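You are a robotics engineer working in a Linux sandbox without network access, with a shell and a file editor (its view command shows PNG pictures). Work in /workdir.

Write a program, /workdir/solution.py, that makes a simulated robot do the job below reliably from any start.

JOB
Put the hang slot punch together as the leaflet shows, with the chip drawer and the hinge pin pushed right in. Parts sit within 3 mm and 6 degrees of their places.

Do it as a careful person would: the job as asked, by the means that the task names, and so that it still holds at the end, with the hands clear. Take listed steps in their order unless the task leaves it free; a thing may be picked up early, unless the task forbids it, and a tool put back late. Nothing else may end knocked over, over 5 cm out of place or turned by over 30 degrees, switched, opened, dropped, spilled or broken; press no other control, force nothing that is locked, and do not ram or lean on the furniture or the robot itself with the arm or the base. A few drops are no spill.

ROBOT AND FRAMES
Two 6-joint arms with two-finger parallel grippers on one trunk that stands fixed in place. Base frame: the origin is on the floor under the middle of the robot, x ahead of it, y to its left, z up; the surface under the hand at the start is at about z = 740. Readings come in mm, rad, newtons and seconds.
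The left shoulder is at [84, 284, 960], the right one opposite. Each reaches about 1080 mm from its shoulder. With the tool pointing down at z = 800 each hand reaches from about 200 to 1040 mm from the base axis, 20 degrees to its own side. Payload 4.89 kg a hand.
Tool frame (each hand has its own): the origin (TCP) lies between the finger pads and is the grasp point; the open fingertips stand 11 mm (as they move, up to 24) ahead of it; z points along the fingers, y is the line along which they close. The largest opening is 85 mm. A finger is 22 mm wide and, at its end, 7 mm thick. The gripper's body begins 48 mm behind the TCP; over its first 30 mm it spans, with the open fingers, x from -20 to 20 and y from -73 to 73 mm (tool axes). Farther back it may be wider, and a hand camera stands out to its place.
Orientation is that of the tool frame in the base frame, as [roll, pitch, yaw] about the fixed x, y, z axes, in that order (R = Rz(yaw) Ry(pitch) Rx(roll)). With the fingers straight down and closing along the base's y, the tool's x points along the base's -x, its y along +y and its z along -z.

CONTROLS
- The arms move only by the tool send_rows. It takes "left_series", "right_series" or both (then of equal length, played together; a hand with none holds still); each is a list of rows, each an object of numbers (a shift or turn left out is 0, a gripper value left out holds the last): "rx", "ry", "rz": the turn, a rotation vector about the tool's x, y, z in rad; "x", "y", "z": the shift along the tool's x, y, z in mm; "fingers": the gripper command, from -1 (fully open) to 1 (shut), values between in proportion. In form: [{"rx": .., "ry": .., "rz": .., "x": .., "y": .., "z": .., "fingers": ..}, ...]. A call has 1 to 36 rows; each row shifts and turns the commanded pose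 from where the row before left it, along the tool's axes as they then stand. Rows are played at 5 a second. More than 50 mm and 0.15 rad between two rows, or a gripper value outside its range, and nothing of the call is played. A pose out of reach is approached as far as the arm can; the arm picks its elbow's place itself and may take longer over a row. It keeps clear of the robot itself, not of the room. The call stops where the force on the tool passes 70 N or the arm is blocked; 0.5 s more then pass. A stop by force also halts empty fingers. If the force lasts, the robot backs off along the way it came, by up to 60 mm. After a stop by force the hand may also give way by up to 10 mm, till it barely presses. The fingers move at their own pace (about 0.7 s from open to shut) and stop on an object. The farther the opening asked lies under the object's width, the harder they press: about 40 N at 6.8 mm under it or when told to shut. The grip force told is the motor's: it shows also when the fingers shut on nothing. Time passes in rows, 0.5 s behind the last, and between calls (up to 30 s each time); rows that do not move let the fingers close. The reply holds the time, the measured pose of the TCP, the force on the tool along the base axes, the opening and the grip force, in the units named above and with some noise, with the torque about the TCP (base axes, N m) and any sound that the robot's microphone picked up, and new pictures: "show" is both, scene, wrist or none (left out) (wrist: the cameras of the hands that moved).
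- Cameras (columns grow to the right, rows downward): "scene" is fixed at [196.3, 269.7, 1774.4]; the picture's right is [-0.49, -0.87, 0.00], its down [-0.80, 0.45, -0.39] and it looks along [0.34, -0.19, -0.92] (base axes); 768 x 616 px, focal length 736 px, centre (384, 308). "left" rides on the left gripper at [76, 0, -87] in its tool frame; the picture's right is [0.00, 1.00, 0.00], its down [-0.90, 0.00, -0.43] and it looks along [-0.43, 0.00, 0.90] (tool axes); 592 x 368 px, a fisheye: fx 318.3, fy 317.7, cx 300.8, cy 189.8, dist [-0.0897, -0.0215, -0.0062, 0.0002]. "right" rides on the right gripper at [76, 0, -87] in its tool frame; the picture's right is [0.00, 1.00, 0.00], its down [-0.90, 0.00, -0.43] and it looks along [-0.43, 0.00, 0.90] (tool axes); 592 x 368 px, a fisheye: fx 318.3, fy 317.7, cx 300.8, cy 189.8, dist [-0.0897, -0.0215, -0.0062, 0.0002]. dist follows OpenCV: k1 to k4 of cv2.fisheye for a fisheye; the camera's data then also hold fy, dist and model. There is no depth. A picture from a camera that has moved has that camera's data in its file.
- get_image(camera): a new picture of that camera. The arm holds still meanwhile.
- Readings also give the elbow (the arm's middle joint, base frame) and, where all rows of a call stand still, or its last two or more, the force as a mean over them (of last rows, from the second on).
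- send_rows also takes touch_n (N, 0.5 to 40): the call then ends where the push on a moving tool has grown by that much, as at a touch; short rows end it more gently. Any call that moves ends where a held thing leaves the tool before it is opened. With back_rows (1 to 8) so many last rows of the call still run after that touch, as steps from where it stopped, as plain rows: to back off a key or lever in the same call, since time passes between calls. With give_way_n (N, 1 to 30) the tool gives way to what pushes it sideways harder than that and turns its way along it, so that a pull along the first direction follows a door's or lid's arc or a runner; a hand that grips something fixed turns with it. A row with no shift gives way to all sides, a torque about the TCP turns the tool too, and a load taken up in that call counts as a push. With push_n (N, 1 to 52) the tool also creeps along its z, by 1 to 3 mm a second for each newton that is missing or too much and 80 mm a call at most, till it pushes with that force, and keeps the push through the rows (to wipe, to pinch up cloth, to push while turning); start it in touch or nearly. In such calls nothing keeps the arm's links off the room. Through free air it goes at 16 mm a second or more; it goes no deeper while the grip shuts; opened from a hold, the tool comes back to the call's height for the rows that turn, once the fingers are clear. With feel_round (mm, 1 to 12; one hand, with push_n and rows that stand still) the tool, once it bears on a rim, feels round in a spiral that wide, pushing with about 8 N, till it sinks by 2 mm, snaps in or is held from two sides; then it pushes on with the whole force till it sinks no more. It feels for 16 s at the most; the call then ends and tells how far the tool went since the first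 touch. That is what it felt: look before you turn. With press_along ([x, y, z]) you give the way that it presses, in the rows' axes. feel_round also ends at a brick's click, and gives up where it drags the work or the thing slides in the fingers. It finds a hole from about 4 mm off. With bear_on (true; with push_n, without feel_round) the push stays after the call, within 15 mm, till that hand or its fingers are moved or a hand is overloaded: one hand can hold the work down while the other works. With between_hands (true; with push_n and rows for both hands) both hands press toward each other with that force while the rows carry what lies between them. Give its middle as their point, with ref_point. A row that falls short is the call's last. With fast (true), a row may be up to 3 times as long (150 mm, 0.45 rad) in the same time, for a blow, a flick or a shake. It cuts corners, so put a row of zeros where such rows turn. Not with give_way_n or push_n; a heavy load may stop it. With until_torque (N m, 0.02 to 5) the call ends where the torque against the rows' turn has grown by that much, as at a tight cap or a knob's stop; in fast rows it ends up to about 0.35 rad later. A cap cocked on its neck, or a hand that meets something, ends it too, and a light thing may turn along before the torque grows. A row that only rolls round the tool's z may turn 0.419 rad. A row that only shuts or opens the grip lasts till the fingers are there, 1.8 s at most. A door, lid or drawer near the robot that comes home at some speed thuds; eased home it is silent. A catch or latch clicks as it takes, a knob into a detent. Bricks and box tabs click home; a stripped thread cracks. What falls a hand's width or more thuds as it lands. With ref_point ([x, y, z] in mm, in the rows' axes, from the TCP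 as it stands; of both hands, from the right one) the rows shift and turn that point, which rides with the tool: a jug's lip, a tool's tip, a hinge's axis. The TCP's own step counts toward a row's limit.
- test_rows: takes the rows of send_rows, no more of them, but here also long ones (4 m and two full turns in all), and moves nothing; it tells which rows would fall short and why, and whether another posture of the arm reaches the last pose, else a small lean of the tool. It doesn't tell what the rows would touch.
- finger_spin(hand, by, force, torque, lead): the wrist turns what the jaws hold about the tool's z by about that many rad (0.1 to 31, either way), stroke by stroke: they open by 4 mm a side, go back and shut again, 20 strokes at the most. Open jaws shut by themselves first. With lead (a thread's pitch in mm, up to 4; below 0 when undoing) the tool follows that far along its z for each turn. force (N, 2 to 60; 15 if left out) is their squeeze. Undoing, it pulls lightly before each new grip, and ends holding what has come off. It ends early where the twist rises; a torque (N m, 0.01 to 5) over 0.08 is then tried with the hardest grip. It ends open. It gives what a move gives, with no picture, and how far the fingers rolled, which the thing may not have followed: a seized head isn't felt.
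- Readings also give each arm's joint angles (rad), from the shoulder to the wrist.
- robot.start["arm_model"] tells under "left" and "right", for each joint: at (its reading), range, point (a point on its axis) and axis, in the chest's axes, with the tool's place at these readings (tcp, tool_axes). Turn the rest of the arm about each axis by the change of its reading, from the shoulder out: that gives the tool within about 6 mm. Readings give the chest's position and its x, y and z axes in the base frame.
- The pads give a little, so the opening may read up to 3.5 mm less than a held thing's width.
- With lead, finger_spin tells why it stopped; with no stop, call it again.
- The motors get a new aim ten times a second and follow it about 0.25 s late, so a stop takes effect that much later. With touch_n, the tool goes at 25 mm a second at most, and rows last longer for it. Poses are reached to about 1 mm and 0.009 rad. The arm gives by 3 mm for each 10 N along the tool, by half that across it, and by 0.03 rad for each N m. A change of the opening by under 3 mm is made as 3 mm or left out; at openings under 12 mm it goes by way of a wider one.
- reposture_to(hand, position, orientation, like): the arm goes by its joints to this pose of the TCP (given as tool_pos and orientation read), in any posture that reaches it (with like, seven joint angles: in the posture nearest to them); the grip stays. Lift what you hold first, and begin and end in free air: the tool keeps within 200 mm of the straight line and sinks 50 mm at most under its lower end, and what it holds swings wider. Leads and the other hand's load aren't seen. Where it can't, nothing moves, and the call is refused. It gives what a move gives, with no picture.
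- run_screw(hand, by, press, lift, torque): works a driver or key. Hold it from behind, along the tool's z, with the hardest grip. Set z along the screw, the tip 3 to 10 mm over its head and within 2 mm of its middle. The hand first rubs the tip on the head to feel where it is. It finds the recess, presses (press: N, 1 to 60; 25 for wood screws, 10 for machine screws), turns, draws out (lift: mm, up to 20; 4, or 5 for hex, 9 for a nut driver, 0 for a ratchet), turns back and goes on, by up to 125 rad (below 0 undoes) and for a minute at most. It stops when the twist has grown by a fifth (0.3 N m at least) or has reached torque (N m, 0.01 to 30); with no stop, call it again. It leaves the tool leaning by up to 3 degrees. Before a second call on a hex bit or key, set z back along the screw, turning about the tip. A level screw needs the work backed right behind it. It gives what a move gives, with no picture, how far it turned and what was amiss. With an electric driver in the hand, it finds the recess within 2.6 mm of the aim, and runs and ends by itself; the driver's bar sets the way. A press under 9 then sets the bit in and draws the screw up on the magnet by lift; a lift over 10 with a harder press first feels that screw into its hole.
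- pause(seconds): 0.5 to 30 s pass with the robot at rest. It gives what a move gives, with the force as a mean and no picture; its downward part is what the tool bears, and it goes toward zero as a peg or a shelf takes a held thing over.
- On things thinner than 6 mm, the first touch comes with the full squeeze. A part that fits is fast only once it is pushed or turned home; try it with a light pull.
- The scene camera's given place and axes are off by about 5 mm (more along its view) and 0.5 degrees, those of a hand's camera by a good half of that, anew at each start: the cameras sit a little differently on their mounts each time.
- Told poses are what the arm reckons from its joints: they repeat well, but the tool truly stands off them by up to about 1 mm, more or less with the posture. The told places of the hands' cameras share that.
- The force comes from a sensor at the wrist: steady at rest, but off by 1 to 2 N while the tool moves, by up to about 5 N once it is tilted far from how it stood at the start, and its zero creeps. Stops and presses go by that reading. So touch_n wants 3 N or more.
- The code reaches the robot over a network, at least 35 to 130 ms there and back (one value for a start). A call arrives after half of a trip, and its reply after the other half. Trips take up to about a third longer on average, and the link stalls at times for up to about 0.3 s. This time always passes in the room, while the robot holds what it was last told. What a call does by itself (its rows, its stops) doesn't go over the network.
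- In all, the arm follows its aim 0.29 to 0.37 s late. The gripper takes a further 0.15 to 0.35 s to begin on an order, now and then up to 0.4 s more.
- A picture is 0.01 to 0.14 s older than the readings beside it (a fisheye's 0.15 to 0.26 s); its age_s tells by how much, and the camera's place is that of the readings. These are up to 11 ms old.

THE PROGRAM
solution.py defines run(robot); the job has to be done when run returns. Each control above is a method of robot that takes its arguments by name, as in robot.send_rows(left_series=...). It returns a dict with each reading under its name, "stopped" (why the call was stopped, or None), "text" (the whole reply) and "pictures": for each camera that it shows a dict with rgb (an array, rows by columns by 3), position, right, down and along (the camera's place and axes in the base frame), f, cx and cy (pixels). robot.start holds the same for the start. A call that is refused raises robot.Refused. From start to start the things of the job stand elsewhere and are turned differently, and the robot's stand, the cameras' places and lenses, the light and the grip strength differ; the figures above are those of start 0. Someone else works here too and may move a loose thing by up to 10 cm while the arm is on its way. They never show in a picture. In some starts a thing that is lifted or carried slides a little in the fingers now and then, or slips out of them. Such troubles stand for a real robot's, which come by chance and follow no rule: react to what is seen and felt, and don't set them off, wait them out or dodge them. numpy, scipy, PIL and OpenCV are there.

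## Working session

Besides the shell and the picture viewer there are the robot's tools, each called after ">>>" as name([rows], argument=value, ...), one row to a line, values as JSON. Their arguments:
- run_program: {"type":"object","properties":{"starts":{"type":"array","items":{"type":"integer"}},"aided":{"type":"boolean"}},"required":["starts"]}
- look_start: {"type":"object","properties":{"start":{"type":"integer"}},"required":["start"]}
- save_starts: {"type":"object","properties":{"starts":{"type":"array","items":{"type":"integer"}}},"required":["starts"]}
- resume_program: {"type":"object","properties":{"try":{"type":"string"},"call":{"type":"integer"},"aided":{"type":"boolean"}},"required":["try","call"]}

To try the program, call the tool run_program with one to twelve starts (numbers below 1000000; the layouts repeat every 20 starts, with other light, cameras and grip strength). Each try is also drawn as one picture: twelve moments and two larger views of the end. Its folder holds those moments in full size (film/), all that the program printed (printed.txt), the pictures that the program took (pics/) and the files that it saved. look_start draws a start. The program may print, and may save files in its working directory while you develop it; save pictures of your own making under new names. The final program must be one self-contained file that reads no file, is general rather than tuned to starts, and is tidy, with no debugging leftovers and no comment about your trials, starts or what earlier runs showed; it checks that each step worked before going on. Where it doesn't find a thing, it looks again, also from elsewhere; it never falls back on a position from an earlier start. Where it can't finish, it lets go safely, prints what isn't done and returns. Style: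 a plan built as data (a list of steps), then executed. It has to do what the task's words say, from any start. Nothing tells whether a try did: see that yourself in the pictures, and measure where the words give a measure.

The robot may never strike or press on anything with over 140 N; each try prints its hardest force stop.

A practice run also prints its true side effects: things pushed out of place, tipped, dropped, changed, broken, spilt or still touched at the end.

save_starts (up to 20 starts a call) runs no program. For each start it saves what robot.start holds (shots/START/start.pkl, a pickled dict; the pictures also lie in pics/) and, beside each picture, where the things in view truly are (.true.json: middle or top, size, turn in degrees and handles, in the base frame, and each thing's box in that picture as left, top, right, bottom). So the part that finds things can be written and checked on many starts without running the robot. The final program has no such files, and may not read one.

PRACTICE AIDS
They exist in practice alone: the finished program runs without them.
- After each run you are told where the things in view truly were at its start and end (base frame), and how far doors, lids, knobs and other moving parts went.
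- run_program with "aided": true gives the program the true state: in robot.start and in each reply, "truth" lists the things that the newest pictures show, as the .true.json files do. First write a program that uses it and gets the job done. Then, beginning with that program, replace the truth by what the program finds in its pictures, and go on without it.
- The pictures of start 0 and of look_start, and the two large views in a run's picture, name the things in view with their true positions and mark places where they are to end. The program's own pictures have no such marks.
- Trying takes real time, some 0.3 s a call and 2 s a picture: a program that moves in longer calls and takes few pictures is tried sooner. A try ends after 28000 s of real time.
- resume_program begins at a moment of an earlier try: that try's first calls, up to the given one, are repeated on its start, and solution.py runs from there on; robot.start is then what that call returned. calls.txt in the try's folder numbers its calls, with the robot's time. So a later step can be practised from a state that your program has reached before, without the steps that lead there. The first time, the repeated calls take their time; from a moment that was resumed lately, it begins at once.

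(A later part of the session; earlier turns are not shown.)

```bash
cd /workdir; cat runs/009_start1/printed.txt | cut -c1-190 | head -120
```

```text
mount left [-1.9438  2.5059 -1.0675 -0.0032 -0.0035 -0.0018] body [523.224 -17.031 745.882  -0.001   0.002   0.002] [0.75 0.78 0.8  0.68]
mount right [-1.2174  3.0412  1.0429 -0.0014  0.0055  0.0007] body [523.87  -14.863 746.      0.002   0.     -0.002] [0.76 0.79 0.68 0.67]
chip drawer [319.0, -259.0, 754.0] 151.0 0
die plate [394.0, 154.0, 756.0] -90.0 0
guide block [508.0, 154.0, 757.0] -90.0 0
return spring [348.0, 336.0, 754.0] 14.0 0
return spring [550.0, 311.0, 754.0] -172.0 0
punch head [574.0, 194.0, 754.0] -175.0 33
slot punch lever [374.0, 4.0, 753.0] 118.0 8
hinge pin [513.0, -337.0, 751.0] -106.0 3
== chip drawer 73.2
found chip drawer [ 319.4 -258.   754.2] [-0.001  0.003  1.   ] -119 [0.68 0.83] [0.72 0.57]
pick right [ 288.6 -240.4  773.2] [0.1  0.18 0.  ] 151 (0, -81, 9) 35.8 moved [0.2 0.1 0.4] [0.67 0.83 0.82]
grip 22.0 27.4 [ 1.  -0.5  1. ] [-0.201  0.    -0.083 -0.     0.001  0.   ]
   !! 44 stopped in row 23 (right hand): the held thing left the tool; the commanded pose is now the measured one
chip drawer: the right arm was stopped: stopped in row 23 (right hand): the held thing left the tool; the commanded pose is now the measured one
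== chip drawer 103.8
found chip drawer [ 340.8 -231.8  754.3] [ 0.002 -0.004  1.   ] 149 [0.8  0.88] [0.6  0.82]
pick right [ 362.4 -196.9  772.1] [-0.08  0.06  0.  ] 59 (0, -81, 9) 35.8 moved [ 0.1 -0.2 -0.2] [0.8  0.88 0.87]
grip 22.0 27.9 [ 1.4 -0.8  0.2] [ 0.885  0.    -0.418  0.    -0.     0.   ]
  measure [0.8  0.75] slip [ 2.027  0.295  0.665  0.001  0.002 -0.   ] body [0.69 0.69] [524.087 -14.641 746.484  -0.001   0.001   0.003]
  off [ 1.638  1.379 -5.396 -0.001 -0.003 -0.001] left [-0.408  0.417  0.204  0.001  0.003  0.001]
  measure [0.82 0.71] slip [ 0.089 -0.214 -0.017  0.002  0.     0.001] body [0.49 0.39] [522.344 -15.501 745.973  -0.      0.      0.006]
  off [-1.022 -1.41  -0.846 -0.    -0.006  0.002] left [-0.175  0.615 -0.361  0.     0.006 -0.002]
  gap 8.5 force [ 3.3 -0.5 -0.3] [ 0.9 -0.4  0.2] False
  push 7.9 [  0.1 -24.8   2. ] [ 1.5 19.   0.9] [502.9  47.5 781. ] None
  inspect chip drawer [0.67 0.7 ] [-0.501 -0.546  0.489  0.01  -0.009  0.001] [0.7 0.6] [522.898 -13.352 745.83    0.001   0.      0.008]
== die plate 191.5
found die plate [393.8 152.9 754.6] [-0.006  0.002  1.   ] 0 [0.63 0.68] [0.64 0.49]
pick left [393.8 153.2 770.4] [-0. -0.  0.] 0 (-13, 0, 2) 71 moved [ 0.2  0.2 -0.2] [0.63 0.68 0.7 ]
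grip 56.8 27.7 [-0.1  0.   1.2] [ 0.453 -0.     0.085  0.     0.003 -0.   ]
  measure [0.66 0.72] slip [ 0.06   0.075 -0.16  -0.005  0.008 -0.001] body [0.81 0.63] [521.784 -15.367 745.346   0.001   0.001   0.01 ]
  off [-1.133 -1.251 -8.587  0.001 -0.005  0.004] left [ 0.036  0.124  1.694 -0.003 -0.004 -0.004]
  gap 2.6 force [ 0.5 -0.4  1.1] [ 0.3  1.8 -0.4] True
  inspect die plate [0.66 0.83] [ 0.168  0.114 -0.821 -0.034  0.006 -0.002] [0.75 0.68] [521.978 -15.301 745.626   0.     -0.      0.011]
== guide block 236.6
found guide block [507.2 153.  757. ] [0.006 0.002 1.   ] 0 [0.7  0.69] [0.69 0.5 ]
pick left [507.4 153.  773. ] [-0.  0.  0.] 0 (-9, 0, 5) 71 moved [0.1 0.  0.1] [0.7  0.69 0.71]
grip 56.8 27.5 [ 0.6 -0.4  0.2] [ 0.107  0.     0.022  0.     0.004 -0.   ]
  measure [0.81 0.48] slip [-0.524  0.026  0.931  0.003 -0.004 -0.006] body [0.8  0.66] [521.732 -15.341 746.029   0.001   0.001   0.012]
  off [-0.722  0.489 -4.629  0.005  0.01  -0.001] left [ 0.485 -0.221 -0.446  0.005 -0.001 -0.008]
  gap -0.7 force [ 0.6 -0.1  0.7] [0.7 1.3 0.2] False
  inspect guide block [0.72 0.69] [ 0.283 -0.306 -0.068  0.001 -0.017 -0.011] [0.68 0.61] [521.72  -15.573 745.603   0.     -0.001   0.011]
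== return spring 282.0
found return spring [347.9 335.2 753.2] [ 0. -0.  1.] 0 [0.65 0.69] [0.66 0.43]
pick left [350.  335.4 773.9] [0.  0.1 0. ] 0 (0, 0, 9) 25.6 moved [ 0.   0.2 -0. ] [0.65 0.69 0.53]
grip 11.2 27.8 [ 1.1 -0.1  0.5] [ 0.773  0.    -0.269  0.     0.004 -0.   ]
  measure [0.51 0.  ] slip [ 0.228 -0.021  0.02  -0.    -0.    -0.   ] body [0.77 0.59] [521.651 -15.661 745.743   0.     -0.001   0.01 ]
  off [ 1.513  0.895 -5.513 -0.005  0.004  0.008] left [-0.139 -0.029 -0.599  0.005 -0.004 -0.008]
  gap -1.0 force [ 0.8 -0.3  3.2] [ 1.4  1.4 -0.1] False
  inspect return spring [0.55 0.46] [ 0.995  0.014 -0.252  0.032 -0.039  0.004] [0.73 0.63] [521.895 -15.76  745.892   0.     -0.001   0.011]
== return spring 334.2
found return spring [549.7 309.9 753.7] [-0.  0.  1.] 0 [0.6  0.55] [0.56 0.38]
pick left [549.5 310.3 774.5] [-0. -0.  0.] 0 (0, 0, 9) 25.6 moved [-0.2  0.4 -0.1] [0.61 0.55 0.75]
grip 11.6 27.5 [ 1.1 -0.4  0.3] [-0.547 -0.     0.009  0.     0.002  0.   ]
  measure [0.56 0.  ] slip [-0.077 -0.034  0.105 -0.    -0.    -0.   ] body [0.68 0.61] [521.936 -15.352 745.783  -0.001   0.      0.01 ]
  off [ 0.52   0.81  -5.736 -0.003  0.008  0.001] left [-0.551  0.182 -0.37   0.003 -0.008 -0.001]
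  gap -0.7 force [1.  0.2 3.2] [1.6 2.1 0.1] False
  inspect return spring [0.5  0.54] [ 0.747 -0.168 -0.088  0.002 -0.017  0.006] [0.72 0.65] [521.936 -15.447 745.93    0.001   0.002   0.01 ]
== punch head 385.3
found punch head [574.  193.7 752.4] [ 0.041 -0.533  0.845] -85 [0.72 0.66] [0.68 0.29]
pick left [574.2 188.6 776.3] [0.15 0.01 0.  ] -85 (-7, 0, 4) 71 moved [-0.1 -0.3  0.5] [0.73 0.66 0.71]
grip 56.8 27.4 [ 0.7 -0.2  0.7] [ 0.169  0.    -0.354  0.     0.     0.   ]
  measure [0.47 0.69] slip [ 1.245 -0.144 -0.565  0.01   0.003  0.001] body [0.82 0.66] [521.69  -15.574 745.774  -0.001  -0.      0.011]
  off [ 1.274  0.146 -5.57   0.005 -0.002  0.004] left [-0.241  0.007 -0.641  0.003 -0.006 -0.004]
  gap -0.1 force [3.  1.  3.4] [ 0.5  1.  -0.1] False
  inspect punch head [0.67 0.74] [ 0.295  0.343 -0.225  0.007 -0.023 -0.002] [0.67 0.65] [521.495 -15.611 745.507  -0.      0.001   0.01 ]
== slot punch lever 436.5
found slot punch lever [373.4   3.1 752.2] [0.127 0.062 0.99 ] -151 [0.78 0.56] [0.61 0.39]
pick left [371.4   1.6 771.7] [-0.06  0.13  0.  ] -152 (-40, 0, 8) 69.4 moved [0.7 0.1 0.3] [0.77 0.56 0.64]
grip 56.0 27.2 [ 0.6 -1.   0.2] [-0.463 -0.    -0.066  0.    -0.006  0.   ]
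  measure [0.63 0.71] slip [-0.115  0.048  0.433 -0.009  0.     0.001] body [0.85 0.6 ] [521.654 -15.696 745.988   0.     -0.001   0.011]
  off [ 0.665 -0.896 -4.48  -0.009  0.004  0.001] left [ 0.281 -0.41  -0.857  0.    -0.003 -0.003]
  gap 18.7 force [ 1.3 -0.3  1.1] [1.5 1.5 0.2] True
  measure [0.63 0.72] slip [ 0.474 -0.236 -0.324  0.    -0.007 -0.003] body [0.88 0.59] [521.325 -15.803 746.006  -0.     -0.001   0.009]
  off [-0.783  0.521 -0.157  0.003  0.014 -0.003] left [-0.406 -0.51  -0.492 -0.003 -0.005  0.003]
  gap 18.9 force [ 1.  -0.1  0.4] [1.3 1.6 0.2] True
  measure [0.64 0.68] slip [-0.002 -0.064  0.054 -0.001 -0.008  0.001] body [0.79 0.6 ] [521.526 -15.797 746.016   0.     -0.001   0.008]
  off [ 1.006  0.502 -0.352  0.     0.014 -0.003] left [ 0.006  0.127 -0.326  0.002 -0.005  0.003]
  gap -1.2 force [-0.1 -0.1  2.5] [ 1.4  1.6 -0.2] False
  inspect slot punch lever [0.68 0.77] [-0.029 -0.084 -0.455  0.008 -0.01   0.001] [0.64 0.65] [521.911 -15.587 745.71   -0.     -0.      0.013]
== hinge pin 504.8
found hinge pin [ 514.  -335.6  751.9] [0.039 0.008 0.999] -15 [0.63 0.71] [0.64 0.63]
pick right [ 503.5 -374.3  772. ] [-0.03  0.01  0.  ] -105 (0, -10, 0) 27.3 moved [-0.1  0.5  0.3] [0.64 0.7  0.59]
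grip 13.6 28.1 [1.4 0.3 0.2] [ 0.767 -0.     0.137  0.     0.001  0.   ]
   !! 246 stopped in row 15 (right hand): the held thing left the tool; the commanded pose is now the measured one
hinge pin: the right arm was stopped: stopped in row 15 (right hand): the held thing left the tool; the commanded pose is now the measured one
== hinge pin 540.8
found hinge pin [ 526.7 -316.9  745.9] [ 0.004 -0.129  0.992] -90 [0.42 0.39] [0.4  0.31]
truth [([563.0, -180.0, 751.0], -85.0, 20)]
found hinge pin [ 563.4 -178.   751.6] [0.006 0.042 0.999] 4 [0.72 0.66] [0.68 0.36]
pick right [ 566.6 -220.2  772. ] [0.07 0.01 0.  ] -86 (0, -10, 0) 21.3 moved [ 0.1 -0.1 -0.4] [0.72 0.67 0.55]
hinge pin: the fingers met something by the hinge pin
== hinge pin 578.2
found hinge pin [ 563.4 -178.   751.5] [0.245 0.065 0.967] 4 [0.71 0.66] [0.68 0.35]
pick right [ 566.4 -219.8  772.6] [0.05 0.   0.  ] -86 (0, -10, 0) 21.3 moved [-0.2  0.1 -0. ] [0.71 0.66 0.52]
hinge pin: the fingers met something by the hinge pin
== hinge pin 599.9
found hinge pin [ 563.6 -178.1  751. ] [0.057 0.052 0.997] 4 [0.71 0.68] [0.69 0.39]
pick right [ 566.3 -220.   772.1] [0.06 0.   0.  ] -86 (0, -10, 0) 21.3 moved [-0.4  0.1 -0.1] [0.72 0.68 0.52]
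grip 13.6 27.5 [2.4 0.2 2.4] [-0.141 -0.    -0.578  0.    -0.003  0.   ]
  measure [0.5 0.5] slip [ 0.245  0.161 -0.768 -0.    -0.016  0.   ] body [0.48 0.68] [522.441 -14.129 745.401   0.     -0.001   0.013]
  off [-1.165  5.028 -6.69   0.012  0.003  0.002] left [-0.362  0.438 -0.763  0.003 -0.005 -0.002]
  measure [0.52 0.49] slip [-0.867 -0.134  0.946 -0.     0.036  0.001] body [0.6  0.62] [522.459 -13.767 745.686   0.     -0.001   0.013]
  off [ 0.388  0.719  1.707 -0.038  0.005  0.003] left [-0.312  0.641 -0.161  0.    -0.001 -0.004]
  gap 5.0 force [ 1.  -0.6 -0.2] [ 1.3 -0.6  0.6] False
  push 7.5 [ 2.5 -1.8 -0.4] [0.6 2.3 0.1] [566.9  51.3 824.4] stopped in row 23 (right hand): the force on the tool changed by as much as was asked; the commanded pose now lies on the row's 
  inspect hinge pin [0.78 0.84] [-0.195  0.139 -1.175 -0.054 -0.001 -0.045] [0.63 0.6 ] [523.37   -6.096 746.218   0.     -0.      0.043]
cpu 70 pictures 94
```

```bash
cd /workdir
cat src/p7_search.py
```

```text
# ------------------------------------------------------------------------------ finding parts

CELL = 2.0              # of the map in which parts stand out from mat and table
ROUGH_SLACK = (20, 20, 0.7, 0.04, 0.04, 0.3)
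SWEEPS = (              # wide views of each half of the table: x and y on the mat, the hand's yaw and lean
    ((0, 60, 90, 15), (0, 230, 90, 15), (0, 400, 90, 15)),
    ((-60, 90, 0, 15), (80, 110, 0, 5), (80, 350, 0, 5), (-70, 370, 0, 15)))


class Finder:
    """Finds things: roughly in wide views, then exactly in close ones."""

    def __init__(self, bench):
        self.bench = bench

    # ---- mat and body

    def overview(self, picture):
        """Places the mat, a cool oblong on the warm table, by the scene camera; gives the greenest spot on it."""
        bench, view, cell = self.bench, View(picture, Frame(LEVEL)), 4
        grid = lattice((500, 50, bench.floor), (400, 700), cell)
        pixels = view.project(grid)
        red, green, blue = np.moveaxis(np.log(view.sample(view.soft, pixels).clip(0) + 8), -1, 0) * view.inside(pixels)
        size = np.int32(2 * MAT_HALF / cell) + 1
        inner, outer = (cv2.boxFilter(red - blue, -1, tuple(s.tolist()), normalize=False) for s in (size, size + 10))
        contrast = (outer - inner) / ((size + 10).prod() - size.prod()) - inner / size.prod()
        margin = np.s_[size[1] // 2:-size[1] // 2, size[0] // 2:-size[0] // 2]
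        bench.mat.T = shift(grid[margin][peaks(contrast[margin], 1, -np.inf, 1)[0]])
        on_mat = (abs(grid - bench.mat.T[:3, 3])[..., :2] < MAT_HALF).all(-1)
        greenness = cv2.blur(green - np.maximum(red, blue), (15, 15))
        return grid[peaks(np.where(on_mat, greenness, -1), 1, -np.inf, 1)[0]]

    def find_body(self, arm):
        """Looks for the body from above, and then closely."""
        bench, body = self.bench, self.bench.body
        for each in bench.arms:
            bench.park(each)
        spot = self.overview(bench.robot.get_image(camera='scene')['pictures']['scene'])
        bench.level_body(shift(spot))
        view = bench.look(arm, spot, 0, 10, 290)
        guess = self.best_pose(body, [view], propose(body.shape, body.stances, [view], [view.covered(())], spot, 50), [])
        bench.level_body(guess.T if guess.score > GOOD_FIT else shift(spot))
        if guess.score < GOOD_FIT:
            raise Trouble('the body is not to be seen')

    def fit_mat(self, views):
        mat = self.bench.mat
        mat.prior, mat.slack = mat.T, (20, 20, 0.3, 0.001, 0.001, 0.02)
        refit(mat, mat, (28, 28, 0, 0, 0, 0.01), views, self.bench.known())
        print('mat', to_twist(mat.T).round(3), mat.scores.round(2))  # debug
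        if mat.score < 0.75 * GOOD_FIT:
            raise Trouble('the mat is not to be made out')

    def start(self):
        """Finds mat and body, tunes the hand cameras on the body, and finds the loose parts."""
        bench = self.bench
        self.overview(bench.robot.start['pictures']['scene'])
        self.find_body(bench.left)
        for arm in bench.arms:
            bench.park(bench.other(arm))
            bench.calibrate(arm)
        self.survey(SWEEPS[0])

    # ---- loose parts in wide views

    def survey(self, sweep):
        """Looks over the whole table and finds the loose parts anew; gives the views."""
        bench, views = self.bench, []
        for arm in bench.arms[::-1]:
            bench.park(bench.other(arm))
            views += [bench.look(arm, apply(bench.mat.T, (x, arm.side * y, 0)), -arm.side * yaw, lean, 310)
                      for x, y, yaw, lean in sweep]
        self.fit_mat(views)
        self.assign([part for part in bench.parts if part.parent is None], views)
        return views

    def assign(self, parts, views):
        """Gives each part the place that suits it best, the large parts first and the clearest first."""
        for part in parts:
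            part.put(None)
        for group in filter(None, ([p for p in parts if not p.kind.slight], [p for p in parts if p.kind is PIN],
                                   [p for p in parts if p.kind is SPRING])):
            grid, charts = self.charts(views)
            guesses = {p.kind: self.guesses(p, views, grid, charts) for p in {p.kind: p for p in group}.values()}
            for guess, part in sorted(((g, p) for p in group for g in guesses[p.kind]), key=lambda pair: -pair[0].score):
                print('   ', part.name, apply(guess.T, part.shape.centre).round(), round(guess.score, 2), 'taken' if self.taken(part, guess.T) else '') if guess.score > 0.3 else 0  # debug
                if part.T is None and guess.score > 0.75 * GOOD_FIT and not self.taken(part, guess.T):
                    part.lay(guess.T)

    def taken(self, part, T):
        """Whether another loose part lies where this one would at pose T."""
        points = apply(T, [solid.mean(0) for solid in part.shape.solids])
        return any(other.distances(points).min() < 3 for other in self.bench.loose(but=part))

    def charts(self, views):
        """A grid over the table, and what each view shows there that is not known."""
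        mat = self.bench.mat
        grid = lattice(apply(mat.T, (-6, 0, 0)), (192, 590), CELL)
        beyond = (abs(apply(inv(mat.T), grid)[..., :2]) - MAT_HALF).max(-1)
        return grid, [Chart(view, grid, (beyond < -4, beyond > 7), self.bench.known()) for view in views]

    def guesses(self, part, views, grid, charts):
        """Poses for the part where something of its size and tint stands out, the best first."""
        kind, radius, found = part.kind, part.shape.radius, []
        seen = sum(chart.seen for chart in charts)
        share = sum(chart.odd * np.exp(-((chart.tint - kind.tint) ** 2).sum(2) / 0.07 ** 2)
                    * (chart.busy if kind.slight else 1) for chart in charts) / np.maximum(seen, 1)
        sigma, spread = (2.2, radius + 2) if kind.slight else (radius / CELL / 2.3, 10 + 0.35 * radius)
        blobs = blobness(np.float32(share), sigma)
        novelties = {view: view.novelty(self.bench.known(but=part)) for view in views}
        for place in peaks(blobs, 8 if kind.slight else 4, 0.2 * blobs.max() + 0.002, 2.5 * sigma):
            spot = grid[place]
            near = sorted(views, key=lambda view: angle(spot - view.world[:3, 3], view.world[:3, 2]))
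            near = [view for view in near if view.shows(spot)][:2] or near[:1]
            guesses = self.proposals(part, near, [novelties[view] for view in near], spot, spread)
            guess = self.best_of(part, near, best_guesses(guesses, 5), ROUGH_SLACK, 1 if kind.slight else 2)
            middles = np.vstack([(solid + 2 * solid.mean(0)) / 3 for solid in part.shape.solids])
            i, j = np.round((apply(guess.T, middles) - grid[0, 0])[:, :2] / CELL).astype(int).T
            under = j.clip(0, len(grid) - 1), i.clip(0, len(grid[0]) - 1)
            cover = share[under].sum() / max(1, (seen[under] > 0).sum())
            print('      ', part.name, spot.round(), round(float(blobs[place]), 3), apply(guess.T, part.shape.centre).round(), round(guess.score, 2), 'cover', round(float(cover), 2))  # debug
            found.append(replace(guess, score=guess.score * min(1, 0.5 + 1.5 * cover)))
        part.put(None)
        return best_guesses(found, 5)

    def proposals(self, part, views, novelties, spot, spread):
        """Poses near the spot: on the mat or the table, or on what stands there."""
        bench, floors = self.bench, set()
        for thing in (bench.room, *bench.known(but=part)):
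            for corners in (apply(thing.world, solid) for solid in thing.shape.solids):
                if norm(spot[:2] - spot[:2].clip(corners.min(0)[:2], corners.max(0)[:2])) < 0.7 * part.shape.radius:
                    floors.add(round(corners[:, 2].max()))
        deep_on_mat = (abs(apply(inv(bench.mat.T), spot)[:2]) < MAT_HALF - 0.5 * part.shape.radius).all()
        floors = [z for z in floors if bench.floor - (3 if deep_on_mat else 9) < z < bench.floor + TRAVEL_HEIGHT]
        guesses = [guess for floor in floors
                   for guess in propose(part.shape, part.stances, views, novelties, np.r_[spot[:2], floor], spread)]
        return [replace(guess, score=guess.score * self.plausible(part, guess.T, 4))
                for guess in sorted(guesses, key=lambda g: -g.score)[:60]]

    def plausible(self, part, T, tolerance):
        """1 if the part rests on something at pose T; less the more it floats, or sinks into mat, table or rests."""
        bench, points = self.bench, apply(T, np.vstack([part.shape.points[::3], part.shape.corners]))
        gap = min(thing.distances(points).min() for thing in (bench.mat, bench.room))
        if gap > tolerance:
            gap = max(0, min(thing.distances(points).min() for thing in bench.known(but=part)))
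        return max(0.3, 1 - 0.12 * max(0, abs(gap) - tolerance))

    def fitted(self, part, views, guess, slack, search=False):
        """The guess after a fit, which leaves the part at that pose."""
        known, slack = self.bench.known(but=part), np.minimum(part.kind.slack, slack)
        for view in views:
            view.shake.T = view.shake.prior
        part.lay(guess.T, slack)
        if search:
            across = 0.3 * part.shape.radius
            refit(part, part.parent, np.minimum(slack, (across, across, 9, 0.15, 0.15, 0.1)), views, known)
        else:
            fit([part], views, (7, 5) + FINE if part.shape.radius > 20 else FINE, known)
        score = (part.score + part.scores.min()) / 2 * self.plausible(part, part.world, 2) - 0.03 * guess.unusual
        if part.kind.slight:
            score *= min(1, min(view.glitter(part) for view in views) / 0.045)
        return Guess(score, part.world, guess.unusual)

    def best_of(self, part, views, guesses, slack, keep):
        """Fits the guesses, searches round the best few, and leaves the part at the very best."""
        guesses = best_guesses([self.fitted(part, views, guess, slack) for guess in guesses], keep)
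        guesses += [self.fitted(part, views, guess, slack, search=True) for guess in guesses]
        return self.fitted(part, views, best_guesses(guesses, 1)[0], slack)

    # ---- one part in close views

    def best_pose(self, part, views, spot, spread, hints=()):
        """Leaves the part at the pose near the spot that fits best, and gives its score."""
        novelties = [view.novelty(self.bench.known(but=part)) for view in views]
        guesses = best_guesses(self.proposals(part, views, novelties, spot, spread), 4 + len(part.stances))
        return self.best_of(part, views, guesses + [Guess(0, T) for T in hints], np.inf, 2 + len(part.stances) // 3).score

    def spots(self, part):
        """Where to look for the part: where it was, round about there, and then wherever it seems to be."""
        bench = self.bench
        if part.T is not None:
            part.last_seen = part.centre
            yield part.last_seen
        if part.last_seen is not None:
            spot = np.r_[part.last_seen[:2], bench.floor]
            arm = bench.nearer(spot)
            bench.park(bench.other(arm))
            views = [bench.look(arm, spot, yaw, 10, 310) for yaw in (45, -45)]
            yield from self.likely_spots(part, views, 2)
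            if bench.body.distances(spot[None] + 10 * Z)[0] < 60:
                yield from apply(bench.body.T, [(5, 0, 40), (-30, 0, 25), (40, 0, 55)])
        part.stances = part.kind.stances + part.kind.tumbled
        for sweep in SWEEPS[::-1]:
            yield from self.likely_spots(part, self.survey(sweep), 3)

    def likely_spots(self, part, views, count):
        part.put(None)
        guesses = self.guesses(part, views, *self.charts(views))
        print('   likely', [(apply(g.T, part.shape.centre).round().tolist(), round(float(g.score), 2)) for g in guesses])  # debug
        return [apply(guess.T, part.shape.centre) for guess in guesses[:count] if guess.score > 0.5 * GOOD_FIT]

    def locate(self, part, arm=None):
        """Finds the part's exact pose; gives the arm that looked and its views."""
        bench = self.bench
        for spot in self.spots(part):
            looker, known = arm or bench.nearer(spot), bench.known(but=part)
            bench.park(bench.other(looker))
            views = [bench.look(looker, spot, yaw, -5, 180) for yaw in (-50, 50)]
            self.best_pose(part, views, self.proposals(part, views, spot, 22, known), known)
            print('found', part.name, part.centre.round(1), part.T[:3, 2].round(3), round(heading(part.T)), part.scores.round(2))  # debug
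            if part.scores.min() > GOOD_FIT and part.score > 1.2 * GOOD_FIT:
                return looker, views
            part.put(None)
        raise Trouble(f'the {part.name} is not to be seen')
```

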